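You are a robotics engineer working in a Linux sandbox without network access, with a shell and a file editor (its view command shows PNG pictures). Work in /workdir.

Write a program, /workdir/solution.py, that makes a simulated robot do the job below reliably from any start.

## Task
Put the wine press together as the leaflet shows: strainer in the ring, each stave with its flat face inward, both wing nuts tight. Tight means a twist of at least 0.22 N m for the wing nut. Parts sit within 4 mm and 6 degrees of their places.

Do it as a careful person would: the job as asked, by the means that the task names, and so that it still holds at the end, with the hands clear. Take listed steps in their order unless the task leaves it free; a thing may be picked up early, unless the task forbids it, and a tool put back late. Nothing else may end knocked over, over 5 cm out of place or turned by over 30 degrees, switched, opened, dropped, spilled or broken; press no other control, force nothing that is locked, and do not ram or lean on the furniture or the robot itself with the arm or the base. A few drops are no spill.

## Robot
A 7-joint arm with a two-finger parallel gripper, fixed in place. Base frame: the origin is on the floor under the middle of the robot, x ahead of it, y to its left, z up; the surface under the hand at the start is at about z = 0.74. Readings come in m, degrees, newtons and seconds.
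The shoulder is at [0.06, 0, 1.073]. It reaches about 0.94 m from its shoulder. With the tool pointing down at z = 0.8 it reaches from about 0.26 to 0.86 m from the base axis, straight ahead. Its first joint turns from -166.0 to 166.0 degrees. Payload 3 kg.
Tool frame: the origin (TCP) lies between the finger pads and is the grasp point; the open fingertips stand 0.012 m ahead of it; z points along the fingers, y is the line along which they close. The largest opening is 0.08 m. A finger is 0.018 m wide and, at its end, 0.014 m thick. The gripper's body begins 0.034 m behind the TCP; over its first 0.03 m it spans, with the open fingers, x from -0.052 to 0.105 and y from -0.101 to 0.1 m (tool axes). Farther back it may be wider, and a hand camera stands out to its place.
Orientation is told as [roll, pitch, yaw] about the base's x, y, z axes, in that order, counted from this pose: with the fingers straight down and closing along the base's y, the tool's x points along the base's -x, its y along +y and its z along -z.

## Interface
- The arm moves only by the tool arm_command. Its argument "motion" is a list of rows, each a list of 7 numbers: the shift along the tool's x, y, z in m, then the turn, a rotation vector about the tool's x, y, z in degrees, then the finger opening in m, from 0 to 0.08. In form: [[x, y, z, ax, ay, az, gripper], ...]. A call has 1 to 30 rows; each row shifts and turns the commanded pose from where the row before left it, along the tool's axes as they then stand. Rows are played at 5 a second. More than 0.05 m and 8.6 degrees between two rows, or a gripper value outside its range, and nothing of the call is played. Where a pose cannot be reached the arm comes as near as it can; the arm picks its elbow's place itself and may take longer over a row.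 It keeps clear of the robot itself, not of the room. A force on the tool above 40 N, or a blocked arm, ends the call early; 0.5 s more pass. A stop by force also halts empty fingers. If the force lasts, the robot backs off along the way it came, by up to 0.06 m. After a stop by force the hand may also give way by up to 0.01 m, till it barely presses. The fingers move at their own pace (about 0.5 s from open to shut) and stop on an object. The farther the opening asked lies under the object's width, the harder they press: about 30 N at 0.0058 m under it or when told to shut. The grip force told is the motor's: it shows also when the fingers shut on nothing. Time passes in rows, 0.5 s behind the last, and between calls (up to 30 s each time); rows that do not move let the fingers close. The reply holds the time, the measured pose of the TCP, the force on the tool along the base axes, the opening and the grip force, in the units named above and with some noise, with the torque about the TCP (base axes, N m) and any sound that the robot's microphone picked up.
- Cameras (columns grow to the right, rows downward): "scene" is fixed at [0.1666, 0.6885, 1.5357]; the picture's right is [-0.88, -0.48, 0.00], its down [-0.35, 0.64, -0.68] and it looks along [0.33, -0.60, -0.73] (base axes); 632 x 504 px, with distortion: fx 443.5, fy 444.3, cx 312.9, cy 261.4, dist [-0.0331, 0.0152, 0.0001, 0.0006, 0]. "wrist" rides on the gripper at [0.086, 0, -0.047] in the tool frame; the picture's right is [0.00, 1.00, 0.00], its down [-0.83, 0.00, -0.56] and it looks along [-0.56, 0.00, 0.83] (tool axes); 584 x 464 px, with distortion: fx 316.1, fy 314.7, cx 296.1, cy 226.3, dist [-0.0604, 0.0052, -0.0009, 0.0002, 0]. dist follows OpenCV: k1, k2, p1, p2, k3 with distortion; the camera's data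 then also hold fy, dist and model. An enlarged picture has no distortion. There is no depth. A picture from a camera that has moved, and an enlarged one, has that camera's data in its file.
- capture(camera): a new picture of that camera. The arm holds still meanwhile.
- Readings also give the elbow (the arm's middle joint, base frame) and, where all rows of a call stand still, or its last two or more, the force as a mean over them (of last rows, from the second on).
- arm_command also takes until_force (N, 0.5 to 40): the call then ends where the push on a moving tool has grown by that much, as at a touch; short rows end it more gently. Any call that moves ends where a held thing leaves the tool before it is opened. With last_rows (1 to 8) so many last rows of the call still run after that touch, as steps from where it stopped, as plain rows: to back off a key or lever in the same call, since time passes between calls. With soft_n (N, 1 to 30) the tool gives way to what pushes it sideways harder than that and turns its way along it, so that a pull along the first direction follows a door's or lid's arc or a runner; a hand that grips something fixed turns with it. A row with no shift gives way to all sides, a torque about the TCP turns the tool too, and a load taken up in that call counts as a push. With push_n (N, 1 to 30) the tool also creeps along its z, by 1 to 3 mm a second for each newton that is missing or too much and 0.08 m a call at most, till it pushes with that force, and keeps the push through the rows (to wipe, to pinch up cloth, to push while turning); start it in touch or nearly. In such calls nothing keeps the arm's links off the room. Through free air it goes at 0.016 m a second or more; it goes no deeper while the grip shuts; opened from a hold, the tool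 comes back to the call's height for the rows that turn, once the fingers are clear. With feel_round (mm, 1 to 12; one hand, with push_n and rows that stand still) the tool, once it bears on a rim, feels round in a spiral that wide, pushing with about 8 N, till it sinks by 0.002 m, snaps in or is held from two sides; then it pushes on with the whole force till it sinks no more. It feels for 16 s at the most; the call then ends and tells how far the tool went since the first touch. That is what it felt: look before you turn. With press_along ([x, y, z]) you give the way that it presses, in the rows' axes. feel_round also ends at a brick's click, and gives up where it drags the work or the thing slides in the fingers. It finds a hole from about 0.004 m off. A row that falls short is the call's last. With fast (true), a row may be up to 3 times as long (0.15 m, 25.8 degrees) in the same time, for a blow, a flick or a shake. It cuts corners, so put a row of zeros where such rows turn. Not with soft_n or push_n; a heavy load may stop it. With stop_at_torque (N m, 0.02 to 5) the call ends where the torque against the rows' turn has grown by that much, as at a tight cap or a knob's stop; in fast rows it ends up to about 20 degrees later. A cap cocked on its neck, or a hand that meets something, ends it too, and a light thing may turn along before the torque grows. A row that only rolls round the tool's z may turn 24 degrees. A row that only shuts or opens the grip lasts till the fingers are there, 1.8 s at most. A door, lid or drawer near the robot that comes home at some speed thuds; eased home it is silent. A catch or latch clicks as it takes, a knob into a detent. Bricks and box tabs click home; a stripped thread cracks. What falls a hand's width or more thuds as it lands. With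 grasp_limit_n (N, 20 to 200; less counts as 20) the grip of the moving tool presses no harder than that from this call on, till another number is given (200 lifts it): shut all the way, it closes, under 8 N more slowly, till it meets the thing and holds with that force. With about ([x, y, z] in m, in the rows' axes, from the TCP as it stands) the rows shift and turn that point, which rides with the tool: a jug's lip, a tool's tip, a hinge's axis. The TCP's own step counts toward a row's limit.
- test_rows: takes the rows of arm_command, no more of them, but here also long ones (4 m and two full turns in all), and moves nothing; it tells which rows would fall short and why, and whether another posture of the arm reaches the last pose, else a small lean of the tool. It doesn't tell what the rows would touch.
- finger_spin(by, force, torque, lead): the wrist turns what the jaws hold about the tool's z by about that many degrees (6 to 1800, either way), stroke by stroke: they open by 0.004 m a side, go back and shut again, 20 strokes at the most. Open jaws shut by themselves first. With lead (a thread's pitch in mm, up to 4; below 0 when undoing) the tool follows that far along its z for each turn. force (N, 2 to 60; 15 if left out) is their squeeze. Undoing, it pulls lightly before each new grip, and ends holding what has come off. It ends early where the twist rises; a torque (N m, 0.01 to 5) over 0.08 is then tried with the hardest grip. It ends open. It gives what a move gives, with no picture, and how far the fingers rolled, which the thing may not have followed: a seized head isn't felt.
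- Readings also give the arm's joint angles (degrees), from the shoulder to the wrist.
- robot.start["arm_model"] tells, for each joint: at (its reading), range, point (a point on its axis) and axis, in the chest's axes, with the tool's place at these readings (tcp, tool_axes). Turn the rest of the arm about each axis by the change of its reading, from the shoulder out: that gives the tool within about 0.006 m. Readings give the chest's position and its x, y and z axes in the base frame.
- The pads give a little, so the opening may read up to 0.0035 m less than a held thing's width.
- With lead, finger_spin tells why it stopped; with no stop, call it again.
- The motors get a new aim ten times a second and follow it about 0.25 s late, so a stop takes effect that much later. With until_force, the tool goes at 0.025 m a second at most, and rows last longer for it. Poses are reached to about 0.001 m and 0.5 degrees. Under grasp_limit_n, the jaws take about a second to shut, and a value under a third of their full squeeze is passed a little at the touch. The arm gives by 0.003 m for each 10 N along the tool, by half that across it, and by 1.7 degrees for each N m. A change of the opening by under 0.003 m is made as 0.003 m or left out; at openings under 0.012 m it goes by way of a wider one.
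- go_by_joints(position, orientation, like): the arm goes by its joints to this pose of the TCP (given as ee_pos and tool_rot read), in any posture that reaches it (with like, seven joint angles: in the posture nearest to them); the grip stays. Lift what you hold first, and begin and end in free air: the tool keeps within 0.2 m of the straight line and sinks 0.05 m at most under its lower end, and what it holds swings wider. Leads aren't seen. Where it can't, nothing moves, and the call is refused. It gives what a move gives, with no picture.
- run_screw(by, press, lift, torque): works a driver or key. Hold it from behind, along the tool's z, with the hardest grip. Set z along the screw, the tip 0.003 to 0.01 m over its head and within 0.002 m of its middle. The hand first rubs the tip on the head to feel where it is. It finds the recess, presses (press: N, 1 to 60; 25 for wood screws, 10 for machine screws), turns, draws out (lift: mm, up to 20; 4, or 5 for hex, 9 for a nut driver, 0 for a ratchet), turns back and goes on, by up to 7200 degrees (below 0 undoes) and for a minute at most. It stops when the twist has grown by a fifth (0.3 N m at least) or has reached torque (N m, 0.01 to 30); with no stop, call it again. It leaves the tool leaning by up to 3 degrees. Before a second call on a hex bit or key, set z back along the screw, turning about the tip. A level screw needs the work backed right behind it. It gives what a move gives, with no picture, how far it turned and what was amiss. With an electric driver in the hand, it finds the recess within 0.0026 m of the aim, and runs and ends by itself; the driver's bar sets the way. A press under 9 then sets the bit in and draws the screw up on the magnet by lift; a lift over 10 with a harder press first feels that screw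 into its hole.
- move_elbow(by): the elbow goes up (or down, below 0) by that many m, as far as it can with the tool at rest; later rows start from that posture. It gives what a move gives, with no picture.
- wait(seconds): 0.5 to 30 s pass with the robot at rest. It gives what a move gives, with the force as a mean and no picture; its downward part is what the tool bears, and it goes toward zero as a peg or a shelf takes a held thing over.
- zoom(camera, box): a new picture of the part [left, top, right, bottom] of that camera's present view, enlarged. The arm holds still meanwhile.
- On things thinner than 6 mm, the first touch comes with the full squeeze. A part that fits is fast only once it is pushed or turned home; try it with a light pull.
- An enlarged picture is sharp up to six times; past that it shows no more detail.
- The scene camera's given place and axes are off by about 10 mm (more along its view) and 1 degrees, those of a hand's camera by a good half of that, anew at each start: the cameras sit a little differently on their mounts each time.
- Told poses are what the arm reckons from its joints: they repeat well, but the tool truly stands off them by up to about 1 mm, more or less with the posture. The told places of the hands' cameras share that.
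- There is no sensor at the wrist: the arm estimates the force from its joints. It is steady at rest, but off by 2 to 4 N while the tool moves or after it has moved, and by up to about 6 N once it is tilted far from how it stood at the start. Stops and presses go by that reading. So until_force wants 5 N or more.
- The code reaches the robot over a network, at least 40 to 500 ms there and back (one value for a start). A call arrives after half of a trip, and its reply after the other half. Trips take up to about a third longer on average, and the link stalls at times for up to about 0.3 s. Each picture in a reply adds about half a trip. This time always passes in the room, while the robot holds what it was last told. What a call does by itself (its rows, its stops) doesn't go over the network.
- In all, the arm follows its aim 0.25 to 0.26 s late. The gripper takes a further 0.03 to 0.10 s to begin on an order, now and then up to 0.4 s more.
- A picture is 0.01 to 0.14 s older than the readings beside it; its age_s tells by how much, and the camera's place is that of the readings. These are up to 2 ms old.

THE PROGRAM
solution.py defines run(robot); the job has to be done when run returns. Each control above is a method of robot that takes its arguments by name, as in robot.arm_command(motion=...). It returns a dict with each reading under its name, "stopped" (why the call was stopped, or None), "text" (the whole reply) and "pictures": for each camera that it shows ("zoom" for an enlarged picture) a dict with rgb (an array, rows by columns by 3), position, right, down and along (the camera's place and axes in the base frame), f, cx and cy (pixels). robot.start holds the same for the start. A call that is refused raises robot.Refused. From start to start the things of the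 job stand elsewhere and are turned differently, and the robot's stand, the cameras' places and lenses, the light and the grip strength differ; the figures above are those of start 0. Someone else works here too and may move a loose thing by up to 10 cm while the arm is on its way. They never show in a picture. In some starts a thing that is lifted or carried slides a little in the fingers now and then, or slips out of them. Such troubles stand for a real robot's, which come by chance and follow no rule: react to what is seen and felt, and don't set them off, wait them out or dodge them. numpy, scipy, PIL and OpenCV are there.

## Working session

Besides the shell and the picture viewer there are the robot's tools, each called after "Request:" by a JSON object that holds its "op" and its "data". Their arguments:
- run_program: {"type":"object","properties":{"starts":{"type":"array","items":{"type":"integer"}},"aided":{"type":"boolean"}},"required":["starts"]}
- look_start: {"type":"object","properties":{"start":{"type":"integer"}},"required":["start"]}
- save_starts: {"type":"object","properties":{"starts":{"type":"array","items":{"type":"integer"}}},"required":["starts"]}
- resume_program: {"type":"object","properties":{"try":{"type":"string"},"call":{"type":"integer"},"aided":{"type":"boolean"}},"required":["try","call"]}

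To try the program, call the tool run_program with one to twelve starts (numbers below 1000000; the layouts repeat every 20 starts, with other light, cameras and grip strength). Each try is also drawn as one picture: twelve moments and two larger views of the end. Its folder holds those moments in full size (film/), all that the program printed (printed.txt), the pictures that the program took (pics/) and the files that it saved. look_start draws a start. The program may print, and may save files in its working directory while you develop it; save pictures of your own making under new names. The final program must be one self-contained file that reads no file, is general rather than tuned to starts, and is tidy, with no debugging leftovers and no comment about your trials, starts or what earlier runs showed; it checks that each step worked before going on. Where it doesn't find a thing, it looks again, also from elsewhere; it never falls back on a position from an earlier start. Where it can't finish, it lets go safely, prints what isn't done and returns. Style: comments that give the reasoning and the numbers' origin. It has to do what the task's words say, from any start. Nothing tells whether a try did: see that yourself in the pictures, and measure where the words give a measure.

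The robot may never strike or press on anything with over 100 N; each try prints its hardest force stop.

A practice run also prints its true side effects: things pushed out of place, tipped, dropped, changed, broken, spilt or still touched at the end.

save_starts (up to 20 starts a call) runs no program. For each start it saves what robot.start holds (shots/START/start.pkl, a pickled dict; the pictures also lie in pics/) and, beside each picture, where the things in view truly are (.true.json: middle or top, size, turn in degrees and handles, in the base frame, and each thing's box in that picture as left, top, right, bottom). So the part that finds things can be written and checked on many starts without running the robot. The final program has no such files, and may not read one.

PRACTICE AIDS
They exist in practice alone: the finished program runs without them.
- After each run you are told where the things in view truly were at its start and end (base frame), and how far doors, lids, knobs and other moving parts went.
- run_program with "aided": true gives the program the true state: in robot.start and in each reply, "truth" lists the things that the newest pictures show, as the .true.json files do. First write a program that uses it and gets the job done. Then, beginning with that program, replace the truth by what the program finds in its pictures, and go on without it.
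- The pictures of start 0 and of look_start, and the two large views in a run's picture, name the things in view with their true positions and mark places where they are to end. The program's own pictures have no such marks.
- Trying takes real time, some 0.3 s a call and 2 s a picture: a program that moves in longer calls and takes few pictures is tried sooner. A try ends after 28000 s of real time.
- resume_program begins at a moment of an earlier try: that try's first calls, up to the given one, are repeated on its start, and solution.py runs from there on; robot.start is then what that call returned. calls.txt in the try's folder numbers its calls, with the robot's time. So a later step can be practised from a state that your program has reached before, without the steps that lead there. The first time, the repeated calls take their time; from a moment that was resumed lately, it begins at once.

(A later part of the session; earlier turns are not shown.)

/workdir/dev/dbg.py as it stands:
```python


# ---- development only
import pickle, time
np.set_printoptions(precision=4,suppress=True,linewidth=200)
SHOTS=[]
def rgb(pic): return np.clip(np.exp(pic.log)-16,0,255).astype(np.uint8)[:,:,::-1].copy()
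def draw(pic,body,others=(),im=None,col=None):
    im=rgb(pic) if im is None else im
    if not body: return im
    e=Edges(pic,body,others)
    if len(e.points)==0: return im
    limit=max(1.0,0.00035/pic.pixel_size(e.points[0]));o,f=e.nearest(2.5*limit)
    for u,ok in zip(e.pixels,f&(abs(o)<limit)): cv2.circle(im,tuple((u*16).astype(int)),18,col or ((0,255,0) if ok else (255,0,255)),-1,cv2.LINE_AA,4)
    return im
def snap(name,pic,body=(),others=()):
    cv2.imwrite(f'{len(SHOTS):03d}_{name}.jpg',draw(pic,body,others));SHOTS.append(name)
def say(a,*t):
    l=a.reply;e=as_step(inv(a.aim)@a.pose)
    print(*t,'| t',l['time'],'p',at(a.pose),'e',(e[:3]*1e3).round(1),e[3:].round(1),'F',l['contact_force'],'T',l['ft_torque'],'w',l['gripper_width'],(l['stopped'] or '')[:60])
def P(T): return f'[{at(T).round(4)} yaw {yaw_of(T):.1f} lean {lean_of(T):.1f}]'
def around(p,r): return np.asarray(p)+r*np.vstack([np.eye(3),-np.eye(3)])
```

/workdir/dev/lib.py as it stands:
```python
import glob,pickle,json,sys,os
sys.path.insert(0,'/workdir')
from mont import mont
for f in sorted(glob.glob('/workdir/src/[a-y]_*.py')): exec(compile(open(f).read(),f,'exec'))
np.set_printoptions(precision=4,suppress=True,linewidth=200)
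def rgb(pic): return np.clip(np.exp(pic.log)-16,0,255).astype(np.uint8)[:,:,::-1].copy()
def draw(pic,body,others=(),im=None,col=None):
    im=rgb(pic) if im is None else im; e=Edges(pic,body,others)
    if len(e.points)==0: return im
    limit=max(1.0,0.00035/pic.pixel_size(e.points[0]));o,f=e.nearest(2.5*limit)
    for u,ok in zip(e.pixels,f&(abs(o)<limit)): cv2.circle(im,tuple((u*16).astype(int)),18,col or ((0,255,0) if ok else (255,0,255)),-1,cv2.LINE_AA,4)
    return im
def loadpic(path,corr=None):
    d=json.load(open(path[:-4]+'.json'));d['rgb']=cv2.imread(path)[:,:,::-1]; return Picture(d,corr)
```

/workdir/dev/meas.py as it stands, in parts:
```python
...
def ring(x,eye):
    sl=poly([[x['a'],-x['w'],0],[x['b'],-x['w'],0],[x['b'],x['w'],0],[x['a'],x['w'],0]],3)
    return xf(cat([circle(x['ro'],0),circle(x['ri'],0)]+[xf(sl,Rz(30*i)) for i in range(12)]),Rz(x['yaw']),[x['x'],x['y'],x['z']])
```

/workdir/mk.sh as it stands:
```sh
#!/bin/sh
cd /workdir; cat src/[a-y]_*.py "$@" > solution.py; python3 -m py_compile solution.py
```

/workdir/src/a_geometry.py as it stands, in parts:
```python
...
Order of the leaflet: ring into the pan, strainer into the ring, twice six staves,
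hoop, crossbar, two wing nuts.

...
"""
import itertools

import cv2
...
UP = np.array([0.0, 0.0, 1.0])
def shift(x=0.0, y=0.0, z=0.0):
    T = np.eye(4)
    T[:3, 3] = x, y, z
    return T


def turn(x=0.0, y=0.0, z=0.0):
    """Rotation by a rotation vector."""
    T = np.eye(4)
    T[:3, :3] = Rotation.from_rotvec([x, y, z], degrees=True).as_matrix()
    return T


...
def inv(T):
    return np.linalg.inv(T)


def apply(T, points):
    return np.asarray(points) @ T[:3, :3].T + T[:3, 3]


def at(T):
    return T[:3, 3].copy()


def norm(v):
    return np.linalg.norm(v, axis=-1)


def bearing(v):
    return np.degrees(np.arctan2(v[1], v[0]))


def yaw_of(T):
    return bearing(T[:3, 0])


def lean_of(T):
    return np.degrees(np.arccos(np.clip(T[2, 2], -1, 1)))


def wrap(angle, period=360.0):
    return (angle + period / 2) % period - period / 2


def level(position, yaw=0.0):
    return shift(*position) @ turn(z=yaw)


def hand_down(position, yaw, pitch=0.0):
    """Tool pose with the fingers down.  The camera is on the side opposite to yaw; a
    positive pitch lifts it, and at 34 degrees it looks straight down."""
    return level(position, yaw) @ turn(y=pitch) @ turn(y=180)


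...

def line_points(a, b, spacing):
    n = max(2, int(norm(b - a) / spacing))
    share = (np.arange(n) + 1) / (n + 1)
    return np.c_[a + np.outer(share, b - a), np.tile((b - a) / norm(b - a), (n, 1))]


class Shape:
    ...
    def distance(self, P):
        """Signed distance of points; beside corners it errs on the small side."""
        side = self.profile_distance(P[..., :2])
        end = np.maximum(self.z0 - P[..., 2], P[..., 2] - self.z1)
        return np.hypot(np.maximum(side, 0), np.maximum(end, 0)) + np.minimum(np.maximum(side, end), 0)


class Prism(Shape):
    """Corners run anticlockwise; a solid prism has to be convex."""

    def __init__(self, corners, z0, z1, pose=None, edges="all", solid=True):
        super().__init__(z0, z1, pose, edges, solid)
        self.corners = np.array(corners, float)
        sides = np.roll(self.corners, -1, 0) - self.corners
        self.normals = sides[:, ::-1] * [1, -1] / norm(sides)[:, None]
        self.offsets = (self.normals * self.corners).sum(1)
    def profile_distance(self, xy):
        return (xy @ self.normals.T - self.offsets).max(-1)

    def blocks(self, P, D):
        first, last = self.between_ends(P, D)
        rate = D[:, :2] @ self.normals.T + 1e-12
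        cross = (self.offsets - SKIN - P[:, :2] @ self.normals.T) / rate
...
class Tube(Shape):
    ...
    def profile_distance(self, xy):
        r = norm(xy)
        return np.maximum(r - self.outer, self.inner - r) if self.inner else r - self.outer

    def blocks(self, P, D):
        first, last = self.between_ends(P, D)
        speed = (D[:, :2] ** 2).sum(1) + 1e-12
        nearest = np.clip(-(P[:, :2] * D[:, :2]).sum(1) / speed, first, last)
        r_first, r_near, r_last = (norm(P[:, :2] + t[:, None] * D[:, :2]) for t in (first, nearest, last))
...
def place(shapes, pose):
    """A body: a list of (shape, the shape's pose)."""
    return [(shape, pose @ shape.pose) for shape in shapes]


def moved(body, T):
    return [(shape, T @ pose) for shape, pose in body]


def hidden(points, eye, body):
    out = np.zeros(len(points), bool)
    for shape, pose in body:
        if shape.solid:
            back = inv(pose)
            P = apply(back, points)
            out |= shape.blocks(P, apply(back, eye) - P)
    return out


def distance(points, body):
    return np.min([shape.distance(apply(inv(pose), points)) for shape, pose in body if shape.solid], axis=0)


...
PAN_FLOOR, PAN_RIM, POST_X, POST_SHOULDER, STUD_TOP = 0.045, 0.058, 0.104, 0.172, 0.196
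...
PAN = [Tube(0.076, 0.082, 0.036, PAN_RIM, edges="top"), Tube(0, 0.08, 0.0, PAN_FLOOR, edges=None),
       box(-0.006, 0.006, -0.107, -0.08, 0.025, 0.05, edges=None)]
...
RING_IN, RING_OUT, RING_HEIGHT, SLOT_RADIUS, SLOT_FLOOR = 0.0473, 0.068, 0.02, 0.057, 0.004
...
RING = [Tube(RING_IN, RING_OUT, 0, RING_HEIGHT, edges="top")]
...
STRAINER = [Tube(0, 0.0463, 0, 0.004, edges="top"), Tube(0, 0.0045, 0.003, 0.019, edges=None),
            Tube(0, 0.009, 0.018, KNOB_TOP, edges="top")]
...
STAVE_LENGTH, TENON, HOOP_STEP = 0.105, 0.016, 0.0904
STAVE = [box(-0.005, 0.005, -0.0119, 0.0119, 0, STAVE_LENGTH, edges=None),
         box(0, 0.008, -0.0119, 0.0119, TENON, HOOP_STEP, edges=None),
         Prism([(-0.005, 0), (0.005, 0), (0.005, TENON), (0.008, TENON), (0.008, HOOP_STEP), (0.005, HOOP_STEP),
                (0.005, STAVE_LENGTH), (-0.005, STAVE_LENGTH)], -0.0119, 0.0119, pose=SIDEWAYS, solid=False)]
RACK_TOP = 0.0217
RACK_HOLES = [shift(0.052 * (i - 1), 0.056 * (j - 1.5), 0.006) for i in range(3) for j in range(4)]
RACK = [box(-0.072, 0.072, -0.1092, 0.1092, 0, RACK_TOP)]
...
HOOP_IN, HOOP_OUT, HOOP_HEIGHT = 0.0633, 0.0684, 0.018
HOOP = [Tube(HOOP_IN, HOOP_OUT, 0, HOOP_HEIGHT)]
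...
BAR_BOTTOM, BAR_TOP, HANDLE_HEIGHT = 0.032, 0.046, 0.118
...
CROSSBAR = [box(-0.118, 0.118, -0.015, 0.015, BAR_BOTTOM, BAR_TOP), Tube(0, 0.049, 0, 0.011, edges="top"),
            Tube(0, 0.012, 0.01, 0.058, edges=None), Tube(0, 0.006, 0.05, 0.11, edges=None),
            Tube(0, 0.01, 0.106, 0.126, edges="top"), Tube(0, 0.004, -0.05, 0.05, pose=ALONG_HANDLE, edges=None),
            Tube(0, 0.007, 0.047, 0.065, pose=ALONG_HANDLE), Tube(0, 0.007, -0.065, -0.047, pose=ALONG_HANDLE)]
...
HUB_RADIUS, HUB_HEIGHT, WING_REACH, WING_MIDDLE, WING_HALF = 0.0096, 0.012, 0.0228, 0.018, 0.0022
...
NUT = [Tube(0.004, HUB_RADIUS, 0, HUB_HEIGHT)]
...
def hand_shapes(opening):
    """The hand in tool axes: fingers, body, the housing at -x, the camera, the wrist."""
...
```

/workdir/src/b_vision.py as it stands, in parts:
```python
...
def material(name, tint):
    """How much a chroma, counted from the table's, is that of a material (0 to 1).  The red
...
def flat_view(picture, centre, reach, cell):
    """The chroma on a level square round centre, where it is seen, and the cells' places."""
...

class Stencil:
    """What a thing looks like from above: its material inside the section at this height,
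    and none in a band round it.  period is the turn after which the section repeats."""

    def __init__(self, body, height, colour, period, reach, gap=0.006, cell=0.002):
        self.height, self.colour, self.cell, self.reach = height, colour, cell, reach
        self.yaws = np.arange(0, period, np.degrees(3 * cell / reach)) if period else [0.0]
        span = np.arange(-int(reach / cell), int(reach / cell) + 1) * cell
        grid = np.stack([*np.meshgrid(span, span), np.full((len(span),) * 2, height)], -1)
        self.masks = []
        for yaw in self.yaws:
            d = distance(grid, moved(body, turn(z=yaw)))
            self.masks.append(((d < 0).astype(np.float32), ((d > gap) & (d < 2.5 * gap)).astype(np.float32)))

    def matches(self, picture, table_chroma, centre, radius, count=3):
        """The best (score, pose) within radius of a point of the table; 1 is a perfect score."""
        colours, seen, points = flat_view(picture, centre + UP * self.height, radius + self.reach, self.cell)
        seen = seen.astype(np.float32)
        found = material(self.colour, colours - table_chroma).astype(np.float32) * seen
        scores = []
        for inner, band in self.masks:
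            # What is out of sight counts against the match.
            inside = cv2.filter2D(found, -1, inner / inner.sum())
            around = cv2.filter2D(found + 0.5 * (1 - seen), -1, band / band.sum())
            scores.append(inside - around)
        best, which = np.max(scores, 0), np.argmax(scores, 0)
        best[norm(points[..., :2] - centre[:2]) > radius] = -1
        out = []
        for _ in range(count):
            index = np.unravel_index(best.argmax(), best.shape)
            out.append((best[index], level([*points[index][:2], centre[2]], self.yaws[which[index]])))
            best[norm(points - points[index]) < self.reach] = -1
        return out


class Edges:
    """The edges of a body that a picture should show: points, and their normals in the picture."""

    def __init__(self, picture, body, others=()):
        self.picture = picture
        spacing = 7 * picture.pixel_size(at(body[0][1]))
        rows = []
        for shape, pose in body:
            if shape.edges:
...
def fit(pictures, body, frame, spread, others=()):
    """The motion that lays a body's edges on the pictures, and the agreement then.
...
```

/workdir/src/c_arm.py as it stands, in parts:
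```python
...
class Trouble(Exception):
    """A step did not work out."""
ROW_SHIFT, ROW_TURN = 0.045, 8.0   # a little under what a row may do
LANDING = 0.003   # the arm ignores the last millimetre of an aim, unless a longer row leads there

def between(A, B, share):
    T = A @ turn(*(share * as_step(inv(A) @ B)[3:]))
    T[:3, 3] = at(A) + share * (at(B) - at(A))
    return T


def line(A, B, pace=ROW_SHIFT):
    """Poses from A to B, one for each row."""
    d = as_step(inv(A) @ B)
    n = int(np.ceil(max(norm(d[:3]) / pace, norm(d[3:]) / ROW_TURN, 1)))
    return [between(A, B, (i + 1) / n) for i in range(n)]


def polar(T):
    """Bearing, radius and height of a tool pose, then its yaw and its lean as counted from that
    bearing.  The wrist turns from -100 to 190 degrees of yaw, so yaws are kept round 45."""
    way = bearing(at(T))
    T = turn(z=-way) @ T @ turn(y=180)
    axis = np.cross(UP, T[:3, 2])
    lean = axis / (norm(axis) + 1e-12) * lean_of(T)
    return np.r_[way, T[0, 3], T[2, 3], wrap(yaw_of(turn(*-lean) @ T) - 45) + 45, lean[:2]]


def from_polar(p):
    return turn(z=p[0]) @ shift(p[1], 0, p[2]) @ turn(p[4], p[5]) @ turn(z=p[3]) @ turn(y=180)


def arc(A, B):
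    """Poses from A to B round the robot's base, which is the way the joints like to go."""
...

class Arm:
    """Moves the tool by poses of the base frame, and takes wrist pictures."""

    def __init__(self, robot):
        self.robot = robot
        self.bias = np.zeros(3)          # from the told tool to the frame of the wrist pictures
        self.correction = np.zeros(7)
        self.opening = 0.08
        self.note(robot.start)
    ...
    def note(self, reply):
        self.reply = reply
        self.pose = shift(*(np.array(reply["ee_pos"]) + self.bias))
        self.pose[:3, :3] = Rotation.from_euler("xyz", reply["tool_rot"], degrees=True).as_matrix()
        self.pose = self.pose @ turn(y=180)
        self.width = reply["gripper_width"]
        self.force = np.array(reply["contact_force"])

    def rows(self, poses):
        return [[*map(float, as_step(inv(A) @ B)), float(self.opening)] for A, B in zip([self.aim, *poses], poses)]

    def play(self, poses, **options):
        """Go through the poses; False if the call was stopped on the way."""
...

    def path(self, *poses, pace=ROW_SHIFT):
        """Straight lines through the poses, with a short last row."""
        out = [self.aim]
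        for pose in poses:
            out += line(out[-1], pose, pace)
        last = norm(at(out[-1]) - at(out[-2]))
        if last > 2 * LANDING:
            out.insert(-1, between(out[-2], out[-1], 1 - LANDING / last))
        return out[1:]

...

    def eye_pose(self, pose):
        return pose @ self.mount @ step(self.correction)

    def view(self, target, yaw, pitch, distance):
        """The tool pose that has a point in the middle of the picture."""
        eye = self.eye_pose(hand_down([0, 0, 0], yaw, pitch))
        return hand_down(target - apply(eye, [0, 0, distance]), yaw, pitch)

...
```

Request:
{"op": "run_program", "data": {"starts": [11], "aided": true}}

```text
start 11: the program crashed; ended at 241 s after 169 calls; force stops 0; side effects: none; picture: runs/015_start11/film.png
truly, at the start (base frame, m): press pan middle [0.335, 0.39, 0.838], turned 132.0 degrees; stave ring middle [0.084, 0.487, 0.75], turned -53.0 degrees; round strainer middle [0.472, 0.5, 0.756], turned -40.0 degrees; oak stave middle [0.523, 0.258, 0.798], turned -119.0 degrees; oak stave middle [0.572, 0.231, 0.798], turned -119.0 degrees; oak stave middle [0.621, 0.204, 0.798], turned -119.0 degrees; oak stave middle [0.67, 0.177, 0.798], turned -119.0 degrees; oak stave middle [0.548, 0.303, 0.798], turned -119.0 degrees; oak stave middle [0.597, 0.276, 0.798], turned -119.0 degrees; oak stave middle [0.646, 0.249, 0.798], turned -119.0 degrees; oak stave middle [0.695, 0.223, 0.798], turned -119.0 degrees; oak stave middle [0.573, 0.349, 0.798], turned -119.0 degrees; oak stave middle [0.622, 0.322, 0.798], turned -119.0 degrees; oak stave middle [0.671, 0.295, 0.798], turned -119.0 degrees; oak stave middle [0.72, 0.268, 0.798], turned -119.0 degrees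; basket hoop middle [-0.059, 0.661, 0.749], turned -144.0 degrees
truly, at the end (base frame, m): press pan middle [0.339, 0.391, 0.838], turned 136.0 degrees; stave ring middle [0.084, 0.487, 0.75], turned -53.0 degrees; round strainer middle [0.472, 0.5, 0.756], turned -40.0 degrees; oak stave middle [0.523, 0.258, 0.798], turned -119.0 degrees; oak stave middle [0.572, 0.231, 0.798], turned -119.0 degrees; oak stave middle [0.621, 0.204, 0.798], turned -119.0 degrees; oak stave middle [0.67, 0.177, 0.798], turned -119.0 degrees; oak stave middle [0.548, 0.303, 0.798], turned -119.0 degrees; oak stave middle [0.597, 0.276, 0.798], turned -119.0 degrees; oak stave middle [0.646, 0.249, 0.798], turned -119.0 degrees; oak stave middle [0.695, 0.223, 0.798], turned -119.0 degrees; oak stave middle [0.573, 0.349, 0.798], turned -119.0 degrees; oak stave middle [0.622, 0.322, 0.798], turned -119.0 degrees; oak stave middle [0.671, 0.295, 0.798], turned -119.0 degrees; oak stave middle [0.72, 0.268, 0.798], turned -119.0 degrees; basket hoop middle [-0.059, 0.661, 0.749], turned -144.0 degrees
ack | t 216.1 p [0.3938 0.3055 0.9533] e [-0.   0.5  0.5] [-0.1  0.1 -0.2] F [-0.2, -1.0, 0.5] T [0.12, -0.13, -0.09] w 0.0252 
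look [[0.3956 0.3059 0.9256] yaw -86.2 lean 0.7] 0.9
height [ 0.0007  0.0008 -0.0104] -86.15921755194705
beta -71.25921755194705
False
spanner in | t 228.8 p [0.3955 0.3062 0.954 ] e [-0.4  0.2 -0.2] [ 0.1  0.3 -0.1] F [-1.2, 0.6, 1.3] T [-0.11, -0.19, -0.16] w 0.0248 
stop False | t 233.4 p [0.3938 0.3059 0.9552] e [0. 0. 0.] [-0.  0.  0.] F [-1.9, -1.8, -1.2] T [0.17, -0.12, -0.03] w 0.0248 stopped in row 20: the torque grew by the amount asked; the 
stopped in row 20: the torque grew by the amount asked; the commanded pose is now the measured one elbow: [0.066, 0.0469, 1.396]
joints allow a turn about the tool's z of: [180.0, -260.0]
chest position: [-0.0001, 0.0001, 1.0731]
chest axes: [[1.0, 0.0, 0.0001], [0.0, 1.0, 0.0], [-0.0001, 0.0, 1.0]]
stopped in row 20: the torque grew by the amount asked; the commanded pose is now the measured one [-0.      0.0016 -0.0018  9.3263 -0.7533 15.3911]
rest | t 234.4 p [0.3941 0.3054 0.9549] e [ 0.3 -0.6  0.2] [0.1 0.2 0.2] F [-1.2, -1.0, -0.4] T [0.14, -0.05, -0.09] w 0.0248 
look [[0.3962 0.3066 0.9262] yaw -85.8 lean 0.5] 0.23
Traceback (most recent call last):
  File "solution.py", line 770, in run
    ok=twist(T,30,1,stop_at_torque=.5); say(a,'stop',ok); print(a.reply['stopped'],a.reply['text'][-300:],as_step(inv(T)@a.pose)); a.rest(); say(a,'rest'); twist(T,2,-4); a.go(shift(z=.02)@a.aim); a.opening=.08; N=see(N)
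                                                                                                                                                                                                                      ~~~^^^
  File "solution.py", line 748, in see
    a.go(shift(z=.03)@a.aim); a.go(look); N=measure(a,'look',NUT,N,[.0005,.0005,.0012,1,1,30],.035,others=press); print('height',at(N)-stud,yaw_of(N)); return N
                                            ~~~~~~~^^^^^^^^^^^^^^^^^^^^^^^^^^^^^^^^^^^^^^^^^^^^^^^^^^^^^^^^^^^^^
  File "solution.py", line 683, in measure
    snap(name,pic,place(shapes,T),others); print(name,P(T),round(q,2)); assert q>.25; return T
                                                                               ^^^^^
AssertionError
```

```bash
cd /workdir; R=runs/015_start11; sed -n '16,200p' $R/printed.txt | sed -E 's/\| t [0-9.]+ p \[[^]]*\]//; s/ w 0\.[0-9]+//' | grep -v -E "^(False|crank start)" | cut -c1-130 | head -90
```

```text
above [[0.3969 0.3042 0.9474] yaw -98.2 lean 0.5] 0.84
stud [0.3959 0.3042 0.936 ]
stud [[0.3946 0.3046 0.936 ] yaw 0.0 lean 0.0] 0.73
touch (0, 0)  e [-0.2  0.1 -1. ] [ 0.  0. -0.] F [0.8, 0.7, 1.2] T [-0.16, 0.08, -0.03] 
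nut bottom over stud top [-0.4242  0.2169 -1.3223]
turned  e [-0.5 -0.6 -0.5] [-0.  -0.1  0. ] F [1.8, 1.8, 1.1] T [0.29, -0.18, 0.07] 
[-0.      0.001  -0.0027]
back [[0.3948 0.3051 0.9335] yaw -149.0 lean 1.2] 0.83
[ 0.0002  0.0004 -0.0025]
cranked True None  e [ 0.4 -0.3  0.1] [-0.  -0.1 -0.3] F [1.0, 0.7, 1.3] T [-0.22, -0.22, 0.01] 
row 18 angle -504.00029540718447
look [[0.3946 0.3053 0.9318] yaw -144.3 lean 0.8] 0.84
height [-0.0003  0.0002 -0.0042] -144.31736243830656
cranked False stopped in row 16: the force on the tool changed by as much as was asked; the commanded pose now lies on the row's l
row 14 angle -419.31736243830653
look [[0.3942 0.3048 0.9308] yaw -75.4 lean 0.8] 0.88
height [-0.0007 -0.0002 -0.0052] -75.36759302363144
cranked False stopped in row 11: the force on the tool changed by as much as was asked; the commanded pose now lies on the row's l
row 8 angle -230.36759302363146
look [[0.3944 0.3051 0.9304] yaw 108.0 lean 1.1] 0.84
height [-0.0005  0.     -0.0056] 107.98654137474117
cranked False stopped in row 11: the force on the tool changed by as much as was asked; the commanded pose now lies on the row's l
row 8 angle -47.013458625258835
look [[0.3943 0.3051 0.9295] yaw -69.9 lean 0.9] 0.84
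height [-0.0006  0.     -0.0065] -69.88049063944334
cranked False stopped in row 20: the force on the tool changed by as much as was asked; the commanded pose now lies on the row's l
row 17 angle -404.88049063944334
look [[0.3943 0.3052 0.9283] yaw -67.0 lean 0.8] 0.85
height [-0.0005  0.0001 -0.0077] -66.95563560477532
cranked True None  e [ 0.5 -0.4 -0.1] [ 0.  -0.1  0.4] F [-0.9, 1.2, 1.3] T [-0.14, -0.25, -0.17] 
row 36 angle -781.9556356047754
look [[0.3942 0.3051 0.9258] yaw -67.8 lean 0.6] 0.85
height [-0.0006  0.     -0.0102] -67.82848523885554
beta -52.92848523885553
spanner in  e [-0.5  0.   0.1] [ 0.1  0.2 -0. ] F [-2.1, 0.4, -1.0] T [-0.14, -0.37, -0.07] 
  spanner 2  e [-0.5  0.1  0.2] [ 0.1  0.2 -0.1] F [-2.2, -0.2, 0.0] T [-0.11, -0.37, -0.09] 
  spanner 4  e [-0.5  0.3  0.2] [ 0.1  0.1 -0.1] F [-1.6, -1.2, 1.2] T [0.05, -0.24, -0.15] 
  spanner 6  e [-0.5  0.4  0.2] [ 0.   0.1 -0.3] F [-1.1, -0.2, 0.7] T [-0.02, -0.2, -0.23] 
  spanner 8  e [-0.4  0.7  0.4] [ 0.1  0.2 -0.1] F [-1.3, -1.4, 0.8] T [0.0, -0.24, -0.05] 
  spanner 10  e [-0.6  0.5  0.3] [-0.1  0.2 -0.2] F [-3.0, -0.8, 1.7] T [-0.02, -0.25, -0.05] 
  spanner 12  e [-0.2  0.8  0.2] [-0.   0.2 -0.1] F [-3.0, -1.2, 1.1] T [-0.01, -0.32, 0.03] 
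  spanner 14  e [-0.3  0.8  0.3] [0.  0.2 0.1] F [-2.7, -0.6, 1.4] T [0.06, -0.28, -0.1] 
  spanner 16  e [-0.5  0.6  0.3] [-0.1  0.3 -0.1] F [-2.9, -0.2, 0.4] T [-0.05, -0.32, -0.23] 
  spanner 18  e [-0.1  0.7  0.1] [-0.2  0.3 -0.3] F [-3.5, 0.0, -0.4] T [-0.1, -0.31, -0.15] 
  spanner 20  e [0.4 0.5 0.1] [-0.2 -0.4 -0.6] F [-6.0, -2.1, 0.7] T [0.11, -0.46, 0.01] 
  spanner 22  e [ 1.8  0.2 -0.1] [-0.  -0.3 -0.4] F [-5.5, -5.2, 0.9] T [0.28, -0.32, 0.05] 
  spanner 24  e [ 1.8 -0.3 -0.1] [-0.1 -0.7 -0.7] F [-8.0, -8.0, 1.1] T [0.44, -0.48, 0.3] 
  spanner 26  e [ 1.7 -0.5 -0.3] [-0.1 -1.1 -1.4] F [-5.2, -9.1, 0.5] T [0.47, -0.67, 0.61] 
back  e [-0.   0.5  0.5] [-0.1  0.1 -0.2] F [-0.2, -1.0, 0.5] T [0.12, -0.13, -0.09] 
look [[0.3956 0.3059 0.9256] yaw -86.2 lean 0.7] 0.9
height [ 0.0007  0.0008 -0.0104] -86.15921755194705
beta -71.25921755194705
spanner in  e [-0.4  0.2 -0.2] [ 0.1  0.3 -0.1] F [-1.2, 0.6, 1.3] T [-0.11, -0.19, -0.16] 
stop False  e [0. 0. 0.] [-0.  0.  0.] F [-1.9, -1.8, -1.2] T [0.17, -0.12, -0.03] stopped in row 20: the torque grew by the amoun
stopped in row 20: the torque grew by the amount asked; the commanded pose is now the measured one elbow: [0.066, 0.0469, 1.396]
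joints allow a turn about the tool's z of: [180.0, -260.0]
chest position: [-0.0001, 0.0001, 1.0731]
chest axes: [[1.0, 0.0, 0.0001], [0.0, 1.0, 0.0], [-0.0001, 0.0, 1.0]]
stopped in row 20: the torque grew by the amount asked; the commanded pose is now the measured one [-0.      0.0016 -0.0018  9.326
rest  e [ 0.3 -0.6  0.2] [0.1 0.2 0.2] F [-1.2, -1.0, -0.4] T [0.14, -0.05, -0.09] 
look [[0.3962 0.3066 0.9262] yaw -85.8 lean 0.5] 0.23
Traceback (most recent call last):
  File "solution.py", line 770, in run
    ok=twist(T,30,1,stop_at_torque=.5); say(a,'stop',ok); print(a.reply['stopped'],a.reply['text'][-300:],as_step(inv(T)@a.pose));
                                                                                                                                  
  File "solution.py", line 748, in see
    a.go(shift(z=.03)@a.aim); a.go(look); N=measure(a,'look',NUT,N,[.0005,.0005,.0012,1,1,30],.035,others=press); print('height',a
                                            ~~~~~~~^^^^^^^^^^^^^^^^^^^^^^^^^^^^^^^^^^^^^^^^^^^^^^^^^^^^^^^^^^^^^
  File "solution.py", line 683, in measure
    snap(name,pic,place(shapes,T),others); print(name,P(T),round(q,2)); assert q>.25; return T
                                                                               ^^^^^
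AssertionError
```

```bash
cd /workdir; python3 - <<'E'
s=open('src/a_geometry.py').read()
s=s.replace('''        return np.hypot(np.maximum(side, 0), np.maximum(end, 0)) + np.minimum(np.maximum(side, end), 0)
''','''        return np.hypot(np.maximum(side, 0), np.maximum(end, 0)) + np.minimum(np.maximum(side, end), 0)

    def surface(self, spacing):
        """Points all over the surface, in the axes of the part that the shape belongs to."""
        rim = self.rim(spacing)
        spans = [steps(lo, hi, spacing) for lo, hi in zip(rim.min(0), rim.max(0))]
        face = np.array(list(itertools.product(*spans)))
        face = face[self.profile_distance(face) < -0.001]
        layers = [(rim, z) for z in steps(self.z0, self.z1, spacing)] + [(face, self.z0), (face, self.z1)]
        return apply(self.pose, np.vstack([np.c_[xy, np.full(len(xy), z)] for xy, z in layers]))
''')
s=s.replace('''def line_points(a, b, spacing):''','''def steps(a, b, spacing):
    return np.linspace(a, b, 2 + int(np.max(np.abs(b - a)) / spacing))


def line_points(a, b, spacing):''')
s=s.replace('''        return (xy @ self.normals.T - self.offsets).max(-1)
''','''        return (xy @ self.normals.T - self.offsets).max(-1)

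    def rim(self, spacing):
        return np.vstack([steps(a, b, spacing)[1:] for a, b in zip(self.corners, np.roll(self.corners, -1, 0))])
''')
s=s.replace('''if self.inner else r - self.outer
''','''if self.inner else r - self.outer

    def rim(self, spacing):
        angles = np.linspace(0, 360, max(8, int(2 * np.pi * self.outer / spacing)), endpoint=False)
        return self.outer * heading(angles)[:, :2]
''')
s=s.replace('''def yaw_of(T):''','''def heading(angle):
    """The level unit vector of a bearing."""
    a = np.radians(angle)
    return np.stack([np.cos(a), np.sin(a), 0 * a], -1)


def yaw_of(T):''')
s=s.replace('''def hand_down(''','''def swung(T, point, angle):
    """A pose turned about the vertical through a point."""
    return level(point, angle) @ shift(*-point) @ T


def hand_down(''')
s=s.replace('''def hidden(points''','''def surface(shapes, spacing=0.007):
    """The spacing is under the width of the thinnest things that stand about: studs and handle."""
    return np.vstack([shape.surface(spacing) for shape in shapes if shape.solid])


def hidden(points''')
s=s.replace("import itertools\n","import functools\nimport itertools\n")
s+='''

@functools.cache
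def hand_points(opening):
    shapes = hand_shapes(opening)
    return np.vstack([surface(shapes[:-1]), surface(shapes[-1:], 0.015)])
'''
open('src/a_geometry.py','w').write(s)

s=open('src/b_vision.py').read()
i=s.index("class Stencil");j=s.index("class Edges")
s=s[:i]+'''class Stencil:
    """What a thing looks like from above: its material inside its section at some height, and
    none in a band round that.  period is the turn after which the section repeats, and within
    the radius blind it may look like anything."""

    def __init__(self, body, height, colour, period, blind=0.0):
        self.height, self.colour = height, colour
        size = max(norm(apply(pose @ inv(shape.pose), shape.surface(0.01))[:, :2]).max() for shape, pose in body)
        self.cell = min(0.003, size / 16)
        self.reach = size + 5 * self.cell
        self.yaws = np.arange(0, period, np.degrees(2.5 * self.cell / size)) if period else [0.0]
        span = np.arange(-int(self.reach / self.cell), int(self.reach / self.cell) + 1) * self.cell
        grid = np.stack([*np.meshgrid(span, span), np.full((len(span),) * 2, height)], -1)
        self.kernels = []
        for yaw in self.yaws:
            d = np.where(norm(grid[..., :2]) < blind, np.inf, distance(grid, moved(body, turn(z=yaw)))) / self.cell
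            inner, band = d < 0, (d > 2) & (d < 5)
            self.kernels.append((inner / inner.sum() - band / band.sum()).astype(np.float32))

    def matches(self, picture, table_chroma, centre, radius, count=3):
        """The best (score, pose) within radius of a point of the table; 1 is a perfect score."""
        colours, seen, points = flat_view(picture, centre + UP * self.height, radius + self.reach, self.cell)
        # What is out of sight speaks neither for nor against a match.
        found = np.where(seen, material(self.colour, colours - table_chroma), 0.3).astype(np.float32)
        scores = np.array([cv2.filter2D(found, -1, kernel) for kernel in self.kernels])
        best, which = scores.max(0), scores.argmax(0)
        best[norm(points[..., :2] - centre[:2]) > radius] = -1
        out = []
        for _ in range(count):
            index = np.unravel_index(best.argmax(), best.shape)
            out.append((float(best[index]), level([*points[index][:2], centre[2]], self.yaws[which[index]])))
            best[norm(points - points[index]) < 0.7 * self.reach] = -1
        return out


'''+s[j:]
open('src/b_vision.py','w').write(s)

s=open('src/c_arm.py').read()
s=s.replace('''LANDING = 0.003''','''SHOULDER = np.array([0.06, 0.0, 1.073])
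WRIST, WRIST_OFFSET = 0.207, 0.088   # of the last joint: behind the TCP, and off the forearm's end
STRETCH = 0.215, 0.714   # from the shoulder to the forearm's end, with the elbow folded and straight
LANDING = 0.003''')
s=s.replace('''    """Bearing, radius and height of a tool pose, then its yaw and its lean as counted from that
    bearing.  The wrist turns from -100 to 190 degrees of yaw, so yaws are kept round 45."""
    way = bearing(at(T))
    T = turn(z=-way) @ T @ turn(y=180)''','''    """Bearing, radius and height of a tool pose from the shoulder, then its yaw and its lean as
    counted from that bearing.  The last joint allows yaws from -119 to 209 degrees."""
    way = bearing(at(T) - SHOULDER)
    T = turn(z=-way) @ shift(*-SHOULDER) @ T @ turn(y=180)''')
s=s.replace("    return turn(z=p[0]) @ shift(p[1]","    return level(SHOULDER, p[0]) @ shift(p[1]")
s=s.replace('''class Arm:''','''def stretch(tool):
    d = apply(tool, [0, 0, -WRIST]) - SHOULDER
    return np.hypot(norm(np.cross(d, tool[:3, 2])) - WRIST_OFFSET, d @ tool[:3, 2])


def strain(tool):
    """A cost for coming near the ends of the arm's range; it is infinite beyond them."""
    slack = min((stretch(tool) - STRETCH[0]) / 0.06, (STRETCH[1] - stretch(tool)) / 0.03,
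                (165 - abs(polar(tool)[3] - 45)) / 25)
    return 10 * max(0, 1 - slack) ** 2 if slack > 0 else np.inf


def turning(A, B):
    """About how many degrees the tool turns on the way from A to B."""
    return norm((polar(A) - polar(B))[3:])


def raised(tool, height):
    """The pose at another height, drawn toward the shoulder where the arm would not reach it."""
    tool = shift(z=height - tool[2, 3]) @ tool
    while stretch(tool) > STRETCH[1]:
        tool = shift(*-0.002 * heading(polar(tool)[0])) @ tool
    return tool


class Arm:''')
i=s.index("    def path(self");j=s.index("    def eye_pose")
s=s[:i]+'''    def reaches(self, poses):
        few = poses[::-1][::1 + len(poses) // 30][::-1]
        try:
            return "would fall short" not in self.robot.test_rows(motion=self.rows(few))
        except self.robot.Refused:
            return False

    def follow(self, poses):
        """Go through free air."""
        poses = [self.aim, *poses]
        last = norm(at(poses[-1]) - at(poses[-2]))
        if last > 2 * LANDING:
            poses.insert(-1, between(poses[-2], poses[-1], 1 - LANDING / last))
        if not self.play(poses[1:]):
            raise Trouble(f"the arm did not get to its aim ({self.reply['stopped'] or 'out of reach'})")
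        # Rounding in the rows adds up, and a load makes the arm sag; half of what is seen
        # of both is taken into the aim, the other half being noise.
        self.aim = between(self.aim, self.pose, 0.5)

    def go(self, *poses, pace=ROW_SHIFT):
        self.follow([p for A, B in zip([self.aim, *poses], poses) for p in line(A, B, pace)])

    def feel(self, pose, force=6.0):
        """Go slowly toward a pose; True if the tool met something on the way.  The force reading
        wanders by a few newtons, so a touch counts only if it comes again at once."""
        for _ in range(6):
            start = at(self.aim)
            if self.play(line(self.aim, pose, LANDING), until_force=force):
                return False
            if norm(at(self.pose) - start) < 0.0012:
                break
        return True

    def grip(self, opening):
        self.opening = opening
        self.play([self.aim])
        self.rest()

    def rest(self):
        """Let the arm settle: a picture may be older than the readings by a seventh of a second."""
        self.play([self.aim, self.aim])

    def mind_elbow(self):
        """The elbow wanders sideways in time, and down toward the things on the table."""
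        elbow, wrist = np.array(self.reply["elbow"]) - SHOULDER, apply(self.pose, [0, 0, -WRIST]) - SHOULDER
        if abs(elbow @ heading(bearing(wrist) + 90)) > 0.1:
            self.note(self.robot.move_elbow(by=0.2))
            self.aim = self.pose

'''+s[j:]
open('src/c_arm.py','w').write(s)
E
cat > src/d_bench.py <<'E'


# ------------------------------------------------------------- what is on the table

class Part:
    """A thing and where it is believed to be.  rests are the ways in which it can lie on the
    table, each with the height of the section that shows best from above."""

    def __init__(self, name, shapes, colour, period, rests, blind=0.0):
        self.name, self.shapes, self.period = name, shapes, period
        self.points = surface(shapes)
        self.middle = (self.points.min(0) + self.points.max(0)) / 2
        self.size = norm(self.points - self.middle).max()
        self.rests = [(rest, Stencil(place(shapes, rest), height, colour, period, blind)) for rest, height in rests]
        self.pose = None
        self.carrier = None   # the part that it sits in

    def body(self):
        return place(self.shapes, self.pose)

    def centre(self):
        return apply(self.pose, self.middle)


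def copies(part, count):
    return [copy.copy(part) for _ in range(count)]


STANDING = np.eye(4)
# A nut lies on its hub with the wings in the air, or tipped till they touch the table.
NUT_RESTS = [(shift(-0.012, 0, HUB_RADIUS) @ turn(y=90) @ turn(z=90), HUB_RADIUS), (STANDING, 0.0115)]
STAVE_RESTS = [(shift(z=z) @ turn(x=roll) @ turn(y=90) @ shift(z=-STAVE_LENGTH / 2), z)
               for roll, z in ((0, 0.008), (180, 0.005), (90, 0.0119), (-90, 0.0119))]

ROUGH = [0.004, 0.004, 0.0007, 0, 0, 4]   # how far a stencil's match may be off
NEAR = [0.0015, 0.0015, 0.0007, 0, 0, 1.5]   # the same for a thing that has been measured before
SURE = 0.45   # agreement; a true fit gives 0.6 to 0.9, and a model laid on bare table 0.1 to 0.25


class Bench:
    """Finds and measures the things on the table, and keeps the hand clear of them."""

    def __init__(self, arm):
        self.arm = arm
        self.table = 0.74   # as the task tells it; the calibration measures it
        self.tint = None
        self.pan = Part("pan", PAN, "red", 360, [(STANDING, PAN_FLOOR - 0.001)], blind=RING_OUT)
        self.ring = Part("ring", RING, "steel", 0, [(STANDING, RING_HEIGHT - 0.001)])
        self.strainer = Part("strainer", STRAINER, "steel", 0, [(STANDING, 0.003)])
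        self.rack = Part("rack", RACK, "wood", 180, [(STANDING, RACK_TOP - 0.001)])
        self.hoop = Part("hoop", HOOP, "red", 0, [(STANDING, HOOP_HEIGHT / 2)])
        self.crossbar = Part("crossbar", CROSSBAR, "red", 180, [(STANDING, BAR_TOP - 0.001)], blind=0.02)
        self.nuts = copies(Part("wing nut", NUT, "steel", 360, NUT_RESTS), 2)
        self.staves = copies(Part("stave", STAVE, "wood", 360, STAVE_RESTS), 12)
        self.loose = [self.pan, self.ring, self.strainer, self.rack, self.hoop, self.crossbar, *self.nuts]
        self.held, self.grasp = None, None   # the part in the fingers, and its pose in the tool

    # -- clearance

    def known(self, *but):
        return [part for part in self.loose + self.staves if part.pose is not None and part not in but]

    def family(self, part):
        """A part and all that sits in it."""
        return [part] + [other for other in self.known() if other.carrier is part]

    def room(self, points, *but):
        """The least distance from points to the known things, up to 3 cm."""
        least = 0.03
        for part in self.known(self.held, *but):
            near = points[norm(points - part.centre()) < part.size + least]
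            if len(near):
                least = min(least, distance(near, part.body()).min())
        return least

    def hand_room(self, tool, opening, *but):
        points = apply(tool, hand_points(opening))
        return self.room(points, *but) if points[:, 2].min() > self.table + 0.001 else -1.0

    def is_free(self, tool):
        """Whether the hand and its load may pass here at speed."""
        points = hand_points(self.arm.opening if self.held is None else 0.02)
        if self.held is not None:
            points = np.vstack([points, apply(self.grasp, self.held.points)])
        points = apply(tool, points)
        return points[:, 2].min() > self.table + 0.02 and self.room(points) > 0.02

    def route(self, start, goal):
        """Up, round the base and down again, no higher than the things ask for."""
        height = max(start[2, 3], goal[2, 3])
        while True:
            way = [raised(start, height)]
            way += [raised(pose, height) for pose in arc(way[0], raised(goal, height))]
            if height > 1.2 or all(self.is_free(between(A, B, share))
                                   for A, B in zip(way, way[1:]) for share in (0.1, 0.6)):
                # A row of rest at each corner keeps the lagging arm from cutting it.
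                return line(start, way[0]) + way[:1] + [p for pair in zip(way, way[1:]) for p in line(*pair)] \
                    + way[-1:] + line(way[-1], goal)
            height += 0.025

    def travel(self, goal):
        self.arm.follow(self.route(self.arm.aim, goal))

    def choose(self, options, opening, *but, margin=0.002):
        """The best of some (cost, tool poses, ...) whose poses are all in reach and clear.

        Costs count like degrees of lean."""
        ratings = {}

        def rating(tool):
            key = (tool.round(4) + 0.0).tobytes()
            if key not in ratings:
                ratings[key] = strain(tool)
                if ratings[key] < np.inf:
                    room = self.hand_room(tool, opening, *but)
                    ratings[key] += 15 * max(0, 1 - room / 0.012) if room > margin else np.inf
            return ratings[key]

        totals = [cost + 0.03 * turning(self.arm.aim, poses[0]) + sum(map(rating, poses))
                  for cost, poses, *_ in options]
        for i in np.argsort(totals)[:25]:
            stops = [self.arm.aim, *options[i][1]]
            if totals[i] < np.inf and self.arm.reaches([p for pair in zip(stops, stops[1:]) for p in arc(*pair)]):
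                return options[i]
        raise Trouble("no pose of the hand is both in reach and clear")

    # -- looking

    def look_at(self, point, distance, turned=0):
        """Bring the camera over a point; turned asks for a view from another side."""
        wanted = polar(self.arm.aim)[3] + turned
        options = [(0.5 * abs(pitch - 34) + 150 * further + 0.2 * bool(turned) * abs(wrap(yaw - wanted)),
                    [self.arm.view(point, bearing(point - SHOULDER) + yaw, pitch, distance + further)])
                   for yaw in range(-90, 181, 45) for pitch in (34, 20, 5) for further in (0, 0.06, 0.12)]
        self.travel(self.choose([o for o in options if self.is_free(o[1][0])], self.arm.opening)[1][0])
        self.arm.mind_elbow()
        self.arm.rest()

    def picture_of(self, parts, margin=0.008):
        points = np.vstack([apply(part.pose, part.points[::3]) for part in parts])
        return self.arm.picture(np.vstack([points + margin * d for d in (*np.eye(3), *-np.eye(3))]))

    def measure(self, parts, spread, picture=None, frame=None):
        """Fit parts, as one body, to a picture; they are moved only if it bears them out."""
        picture = picture or self.picture_of(parts, 0.005 + 2 * max(spread[:3]))
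        frame = level(parts[0].centre()) if frame is None else frame
        spread = np.array(spread) * [1, 1, 1, 1, 1, any(part.shapes not in (HOOP, STRAINER) for part in parts)]
        motion, share = fit([picture], [item for part in parts for item in part.body()], frame, spread,
                            [item for part in self.known(*parts) for item in part.body()])
        if share > SURE:
            for part in {member for part in parts for member in self.family(part)}:
                part.pose = motion @ part.pose
        return share

    def guesses(self, part, picture, centre, radius):
        """(score, pose) for what looks like a part in a picture and is not another known one."""
        twins = [other.centre() for other in self.known(part) if other.shapes is part.shapes]
        found = [(score, spot @ rest) for rest, stencil in part.rests
                 for score, spot in stencil.matches(picture, self.tint, centre, radius) if score > 0.25]
        return sorted([(score, pose) for score, pose in found
                       if all(norm(apply(pose, part.middle) - twin) > 0.012 for twin in twins)],
                      key=lambda guess: -guess[0])

    def put(self, part, pose):
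        """Believe a part to be elsewhere, with all that sits in it."""
        for member in self.family(part)[1:]:
            member.pose = pose @ inv(part.pose) @ member.pose
        part.pose = pose

    def identify(self, part, pose):
        """Look closely where a part seems to be; True if it is there."""
        spot = np.r_[apply(pose, part.middle)[:2], self.table]
        self.put(part, pose)
        self.look_at(part.centre(), 0.17 + 1.1 * part.size)
        picture = self.picture_of([part], 0.03)
        trials = []
        for _, guess in self.guesses(part, picture, spot, 0.03):
            # The stencils do not tell the ring's slots, nor a stave's ends, nor the pan's spout.
            for yaw in {"ring": (0, 10, 20), "stave": (0, 180), "pan": (0, 180)}.get(part.name, (0,)):
                self.put(part, swung(guess, apply(guess, part.middle), yaw))
                lying = part.shapes is NUT and lean_of(guess) > 45
                frame = level(part.centre(), yaw_of(part.pose))
                spread = np.add(ROUGH, [0, 0, 0, 5 * lying, 10 * lying, 0])
                trials.append((self.measure([part], spread, picture, frame), part.pose))
        share, pose = max(trials, key=lambda trial: trial[0], default=(0, pose))
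        self.put(part, pose)
        return share > SURE

    def overview(self, point):
        """A wide picture from half a metre over a point of the table."""
        self.look_at(point, 0.5)
        return self.arm.picture()

    def find(self, part):
        """Measure a part: where it was, else round there, else anywhere on the table."""
        if part.pose is not None and self.identify(part, part.pose):
            return
        spots = sorted(self.spots, key=lambda spot: 0 if part.pose is None else norm(spot - part.centre()))
        for spot in spots:
            for _, pose in self.guesses(part, self.overview(spot), spot, 0.42)[:3]:
                if self.identify(part, pose):
                    return
        raise Trouble(f"the {part.name} is nowhere to be seen")

    def survey(self):
        """Look over the table, out to both sides from where the arm starts, and note where the
        parts seem to be."""
        start = polar(self.arm.aim)[0]
        self.arm.go(raised(self.arm.aim, 1.15))
        self.spots, views = [], []
        waiting = [0]
        while waiting:
            turned = waiting.pop()
            spot = np.r_[(SHOULDER + 0.52 * heading(start + turned))[:2], self.table]
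            picture = self.overview(spot)
            self.spots.append(spot)
            views.append((picture, spot))
            colours, seen, points = flat_view(picture, spot, 0.5, 0.01)
            if self.tint is None:
                self.tint = np.median(colours[seen & (norm(points - spot) < 0.2)], 0)
            bare = seen & (norm(colours - self.tint) < 0.08)
            for side in (np.sign(turned),) if turned else (-1, 1):
                ahead = SHOULDER + 0.55 * heading(start + turned + 40 * side)
                if abs(start + turned + 40 * side) < 140 and bare[norm((points - ahead)[..., :2]) < 0.15].mean() > 0.2:
                    waiting.append(turned + 40 * side)
        for part in self.loose:
            found = [guess for picture, spot in views for guess in self.guesses(part, picture, spot, 0.42)[:1]]
            part.pose = max(found, key=lambda guess: guess[0], default=(0, None))[1]
        self.fill_rack()

    def fill_rack(self):
        if self.rack.pose is None:
            self.find(self.rack)
        for stave, hole in zip(self.staves, RACK_HOLES):
            stave.pose, stave.carrier = self.rack.pose @ hole, self.rack
E
sed -i 's/^import functools/import copy\nimport functools/' src/a_geometry.py
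cat > dev/e4.py <<'E'
def run(robot):
    a=Arm(robot); b=Bench(a); t=time.time(); b.survey(); print('survey',time.time()-t,b.tint,len(b.spots))
    for p in b.loose: print(p.name,None if p.pose is None else P(p.pose))
    S=[]
    c=b.ring.centre()
    for yaw,pitch,d in ((0,34,.26),(-80,0,.22),(90,-15,.22),(170,10,.24),(45,45,.3)):
        T=a.view(c,bearing(c-SHOULDER)+yaw,pitch,d)
        if strain(T)<np.inf and b.is_free(T):
            b.travel(T);a.rest();say(a,'view',yaw,a.reply['joint angles']);S.append((a.pose,b.picture_of([b.ring],.025)))
        else: print('skip',yaw)
    pickle.dump([(T,p.__dict__) for T,p in S],open('cal.pkl','wb'))
    for p in b.loose:
        if p.pose is not None:
            b.look_at(p.centre(),.17+1.1*p.size); pic=b.picture_of([p],.03); say(a,p.name,a.reply['joint angles'])
E
./mk.sh dev/dbg.py dev/e4.py; cd dev; python3 - <<'E'
from lib import *
import time
t=time.time();b=Bench(None);print(time.time()-t,len(hand_points(.03)),[(p.name,len(p.points),len(p.rests[0][1].yaws),p.rests[0][1].cell) for p in b.loose+b.staves[:1]])
E
```

```text
1.2498488426208496 2972 [('pan', 3119, 99, 0.003), ('ring', 524, 1, 0.003), ('strainer', 446, 1, np.float64(0.0028937500000000005)), ('rack', 1770, 55, 0.003), ('hoop', 292, 1, 0.003), ('crossbar', 1347, 50, 0.003), ('wing nut', 88, 41, np.float64(0.0015404062978643005)), ('wing nut', 88, 41, np.float64(0.0015404062978643005)), ('stave', 360, 46, 0.003)]
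```

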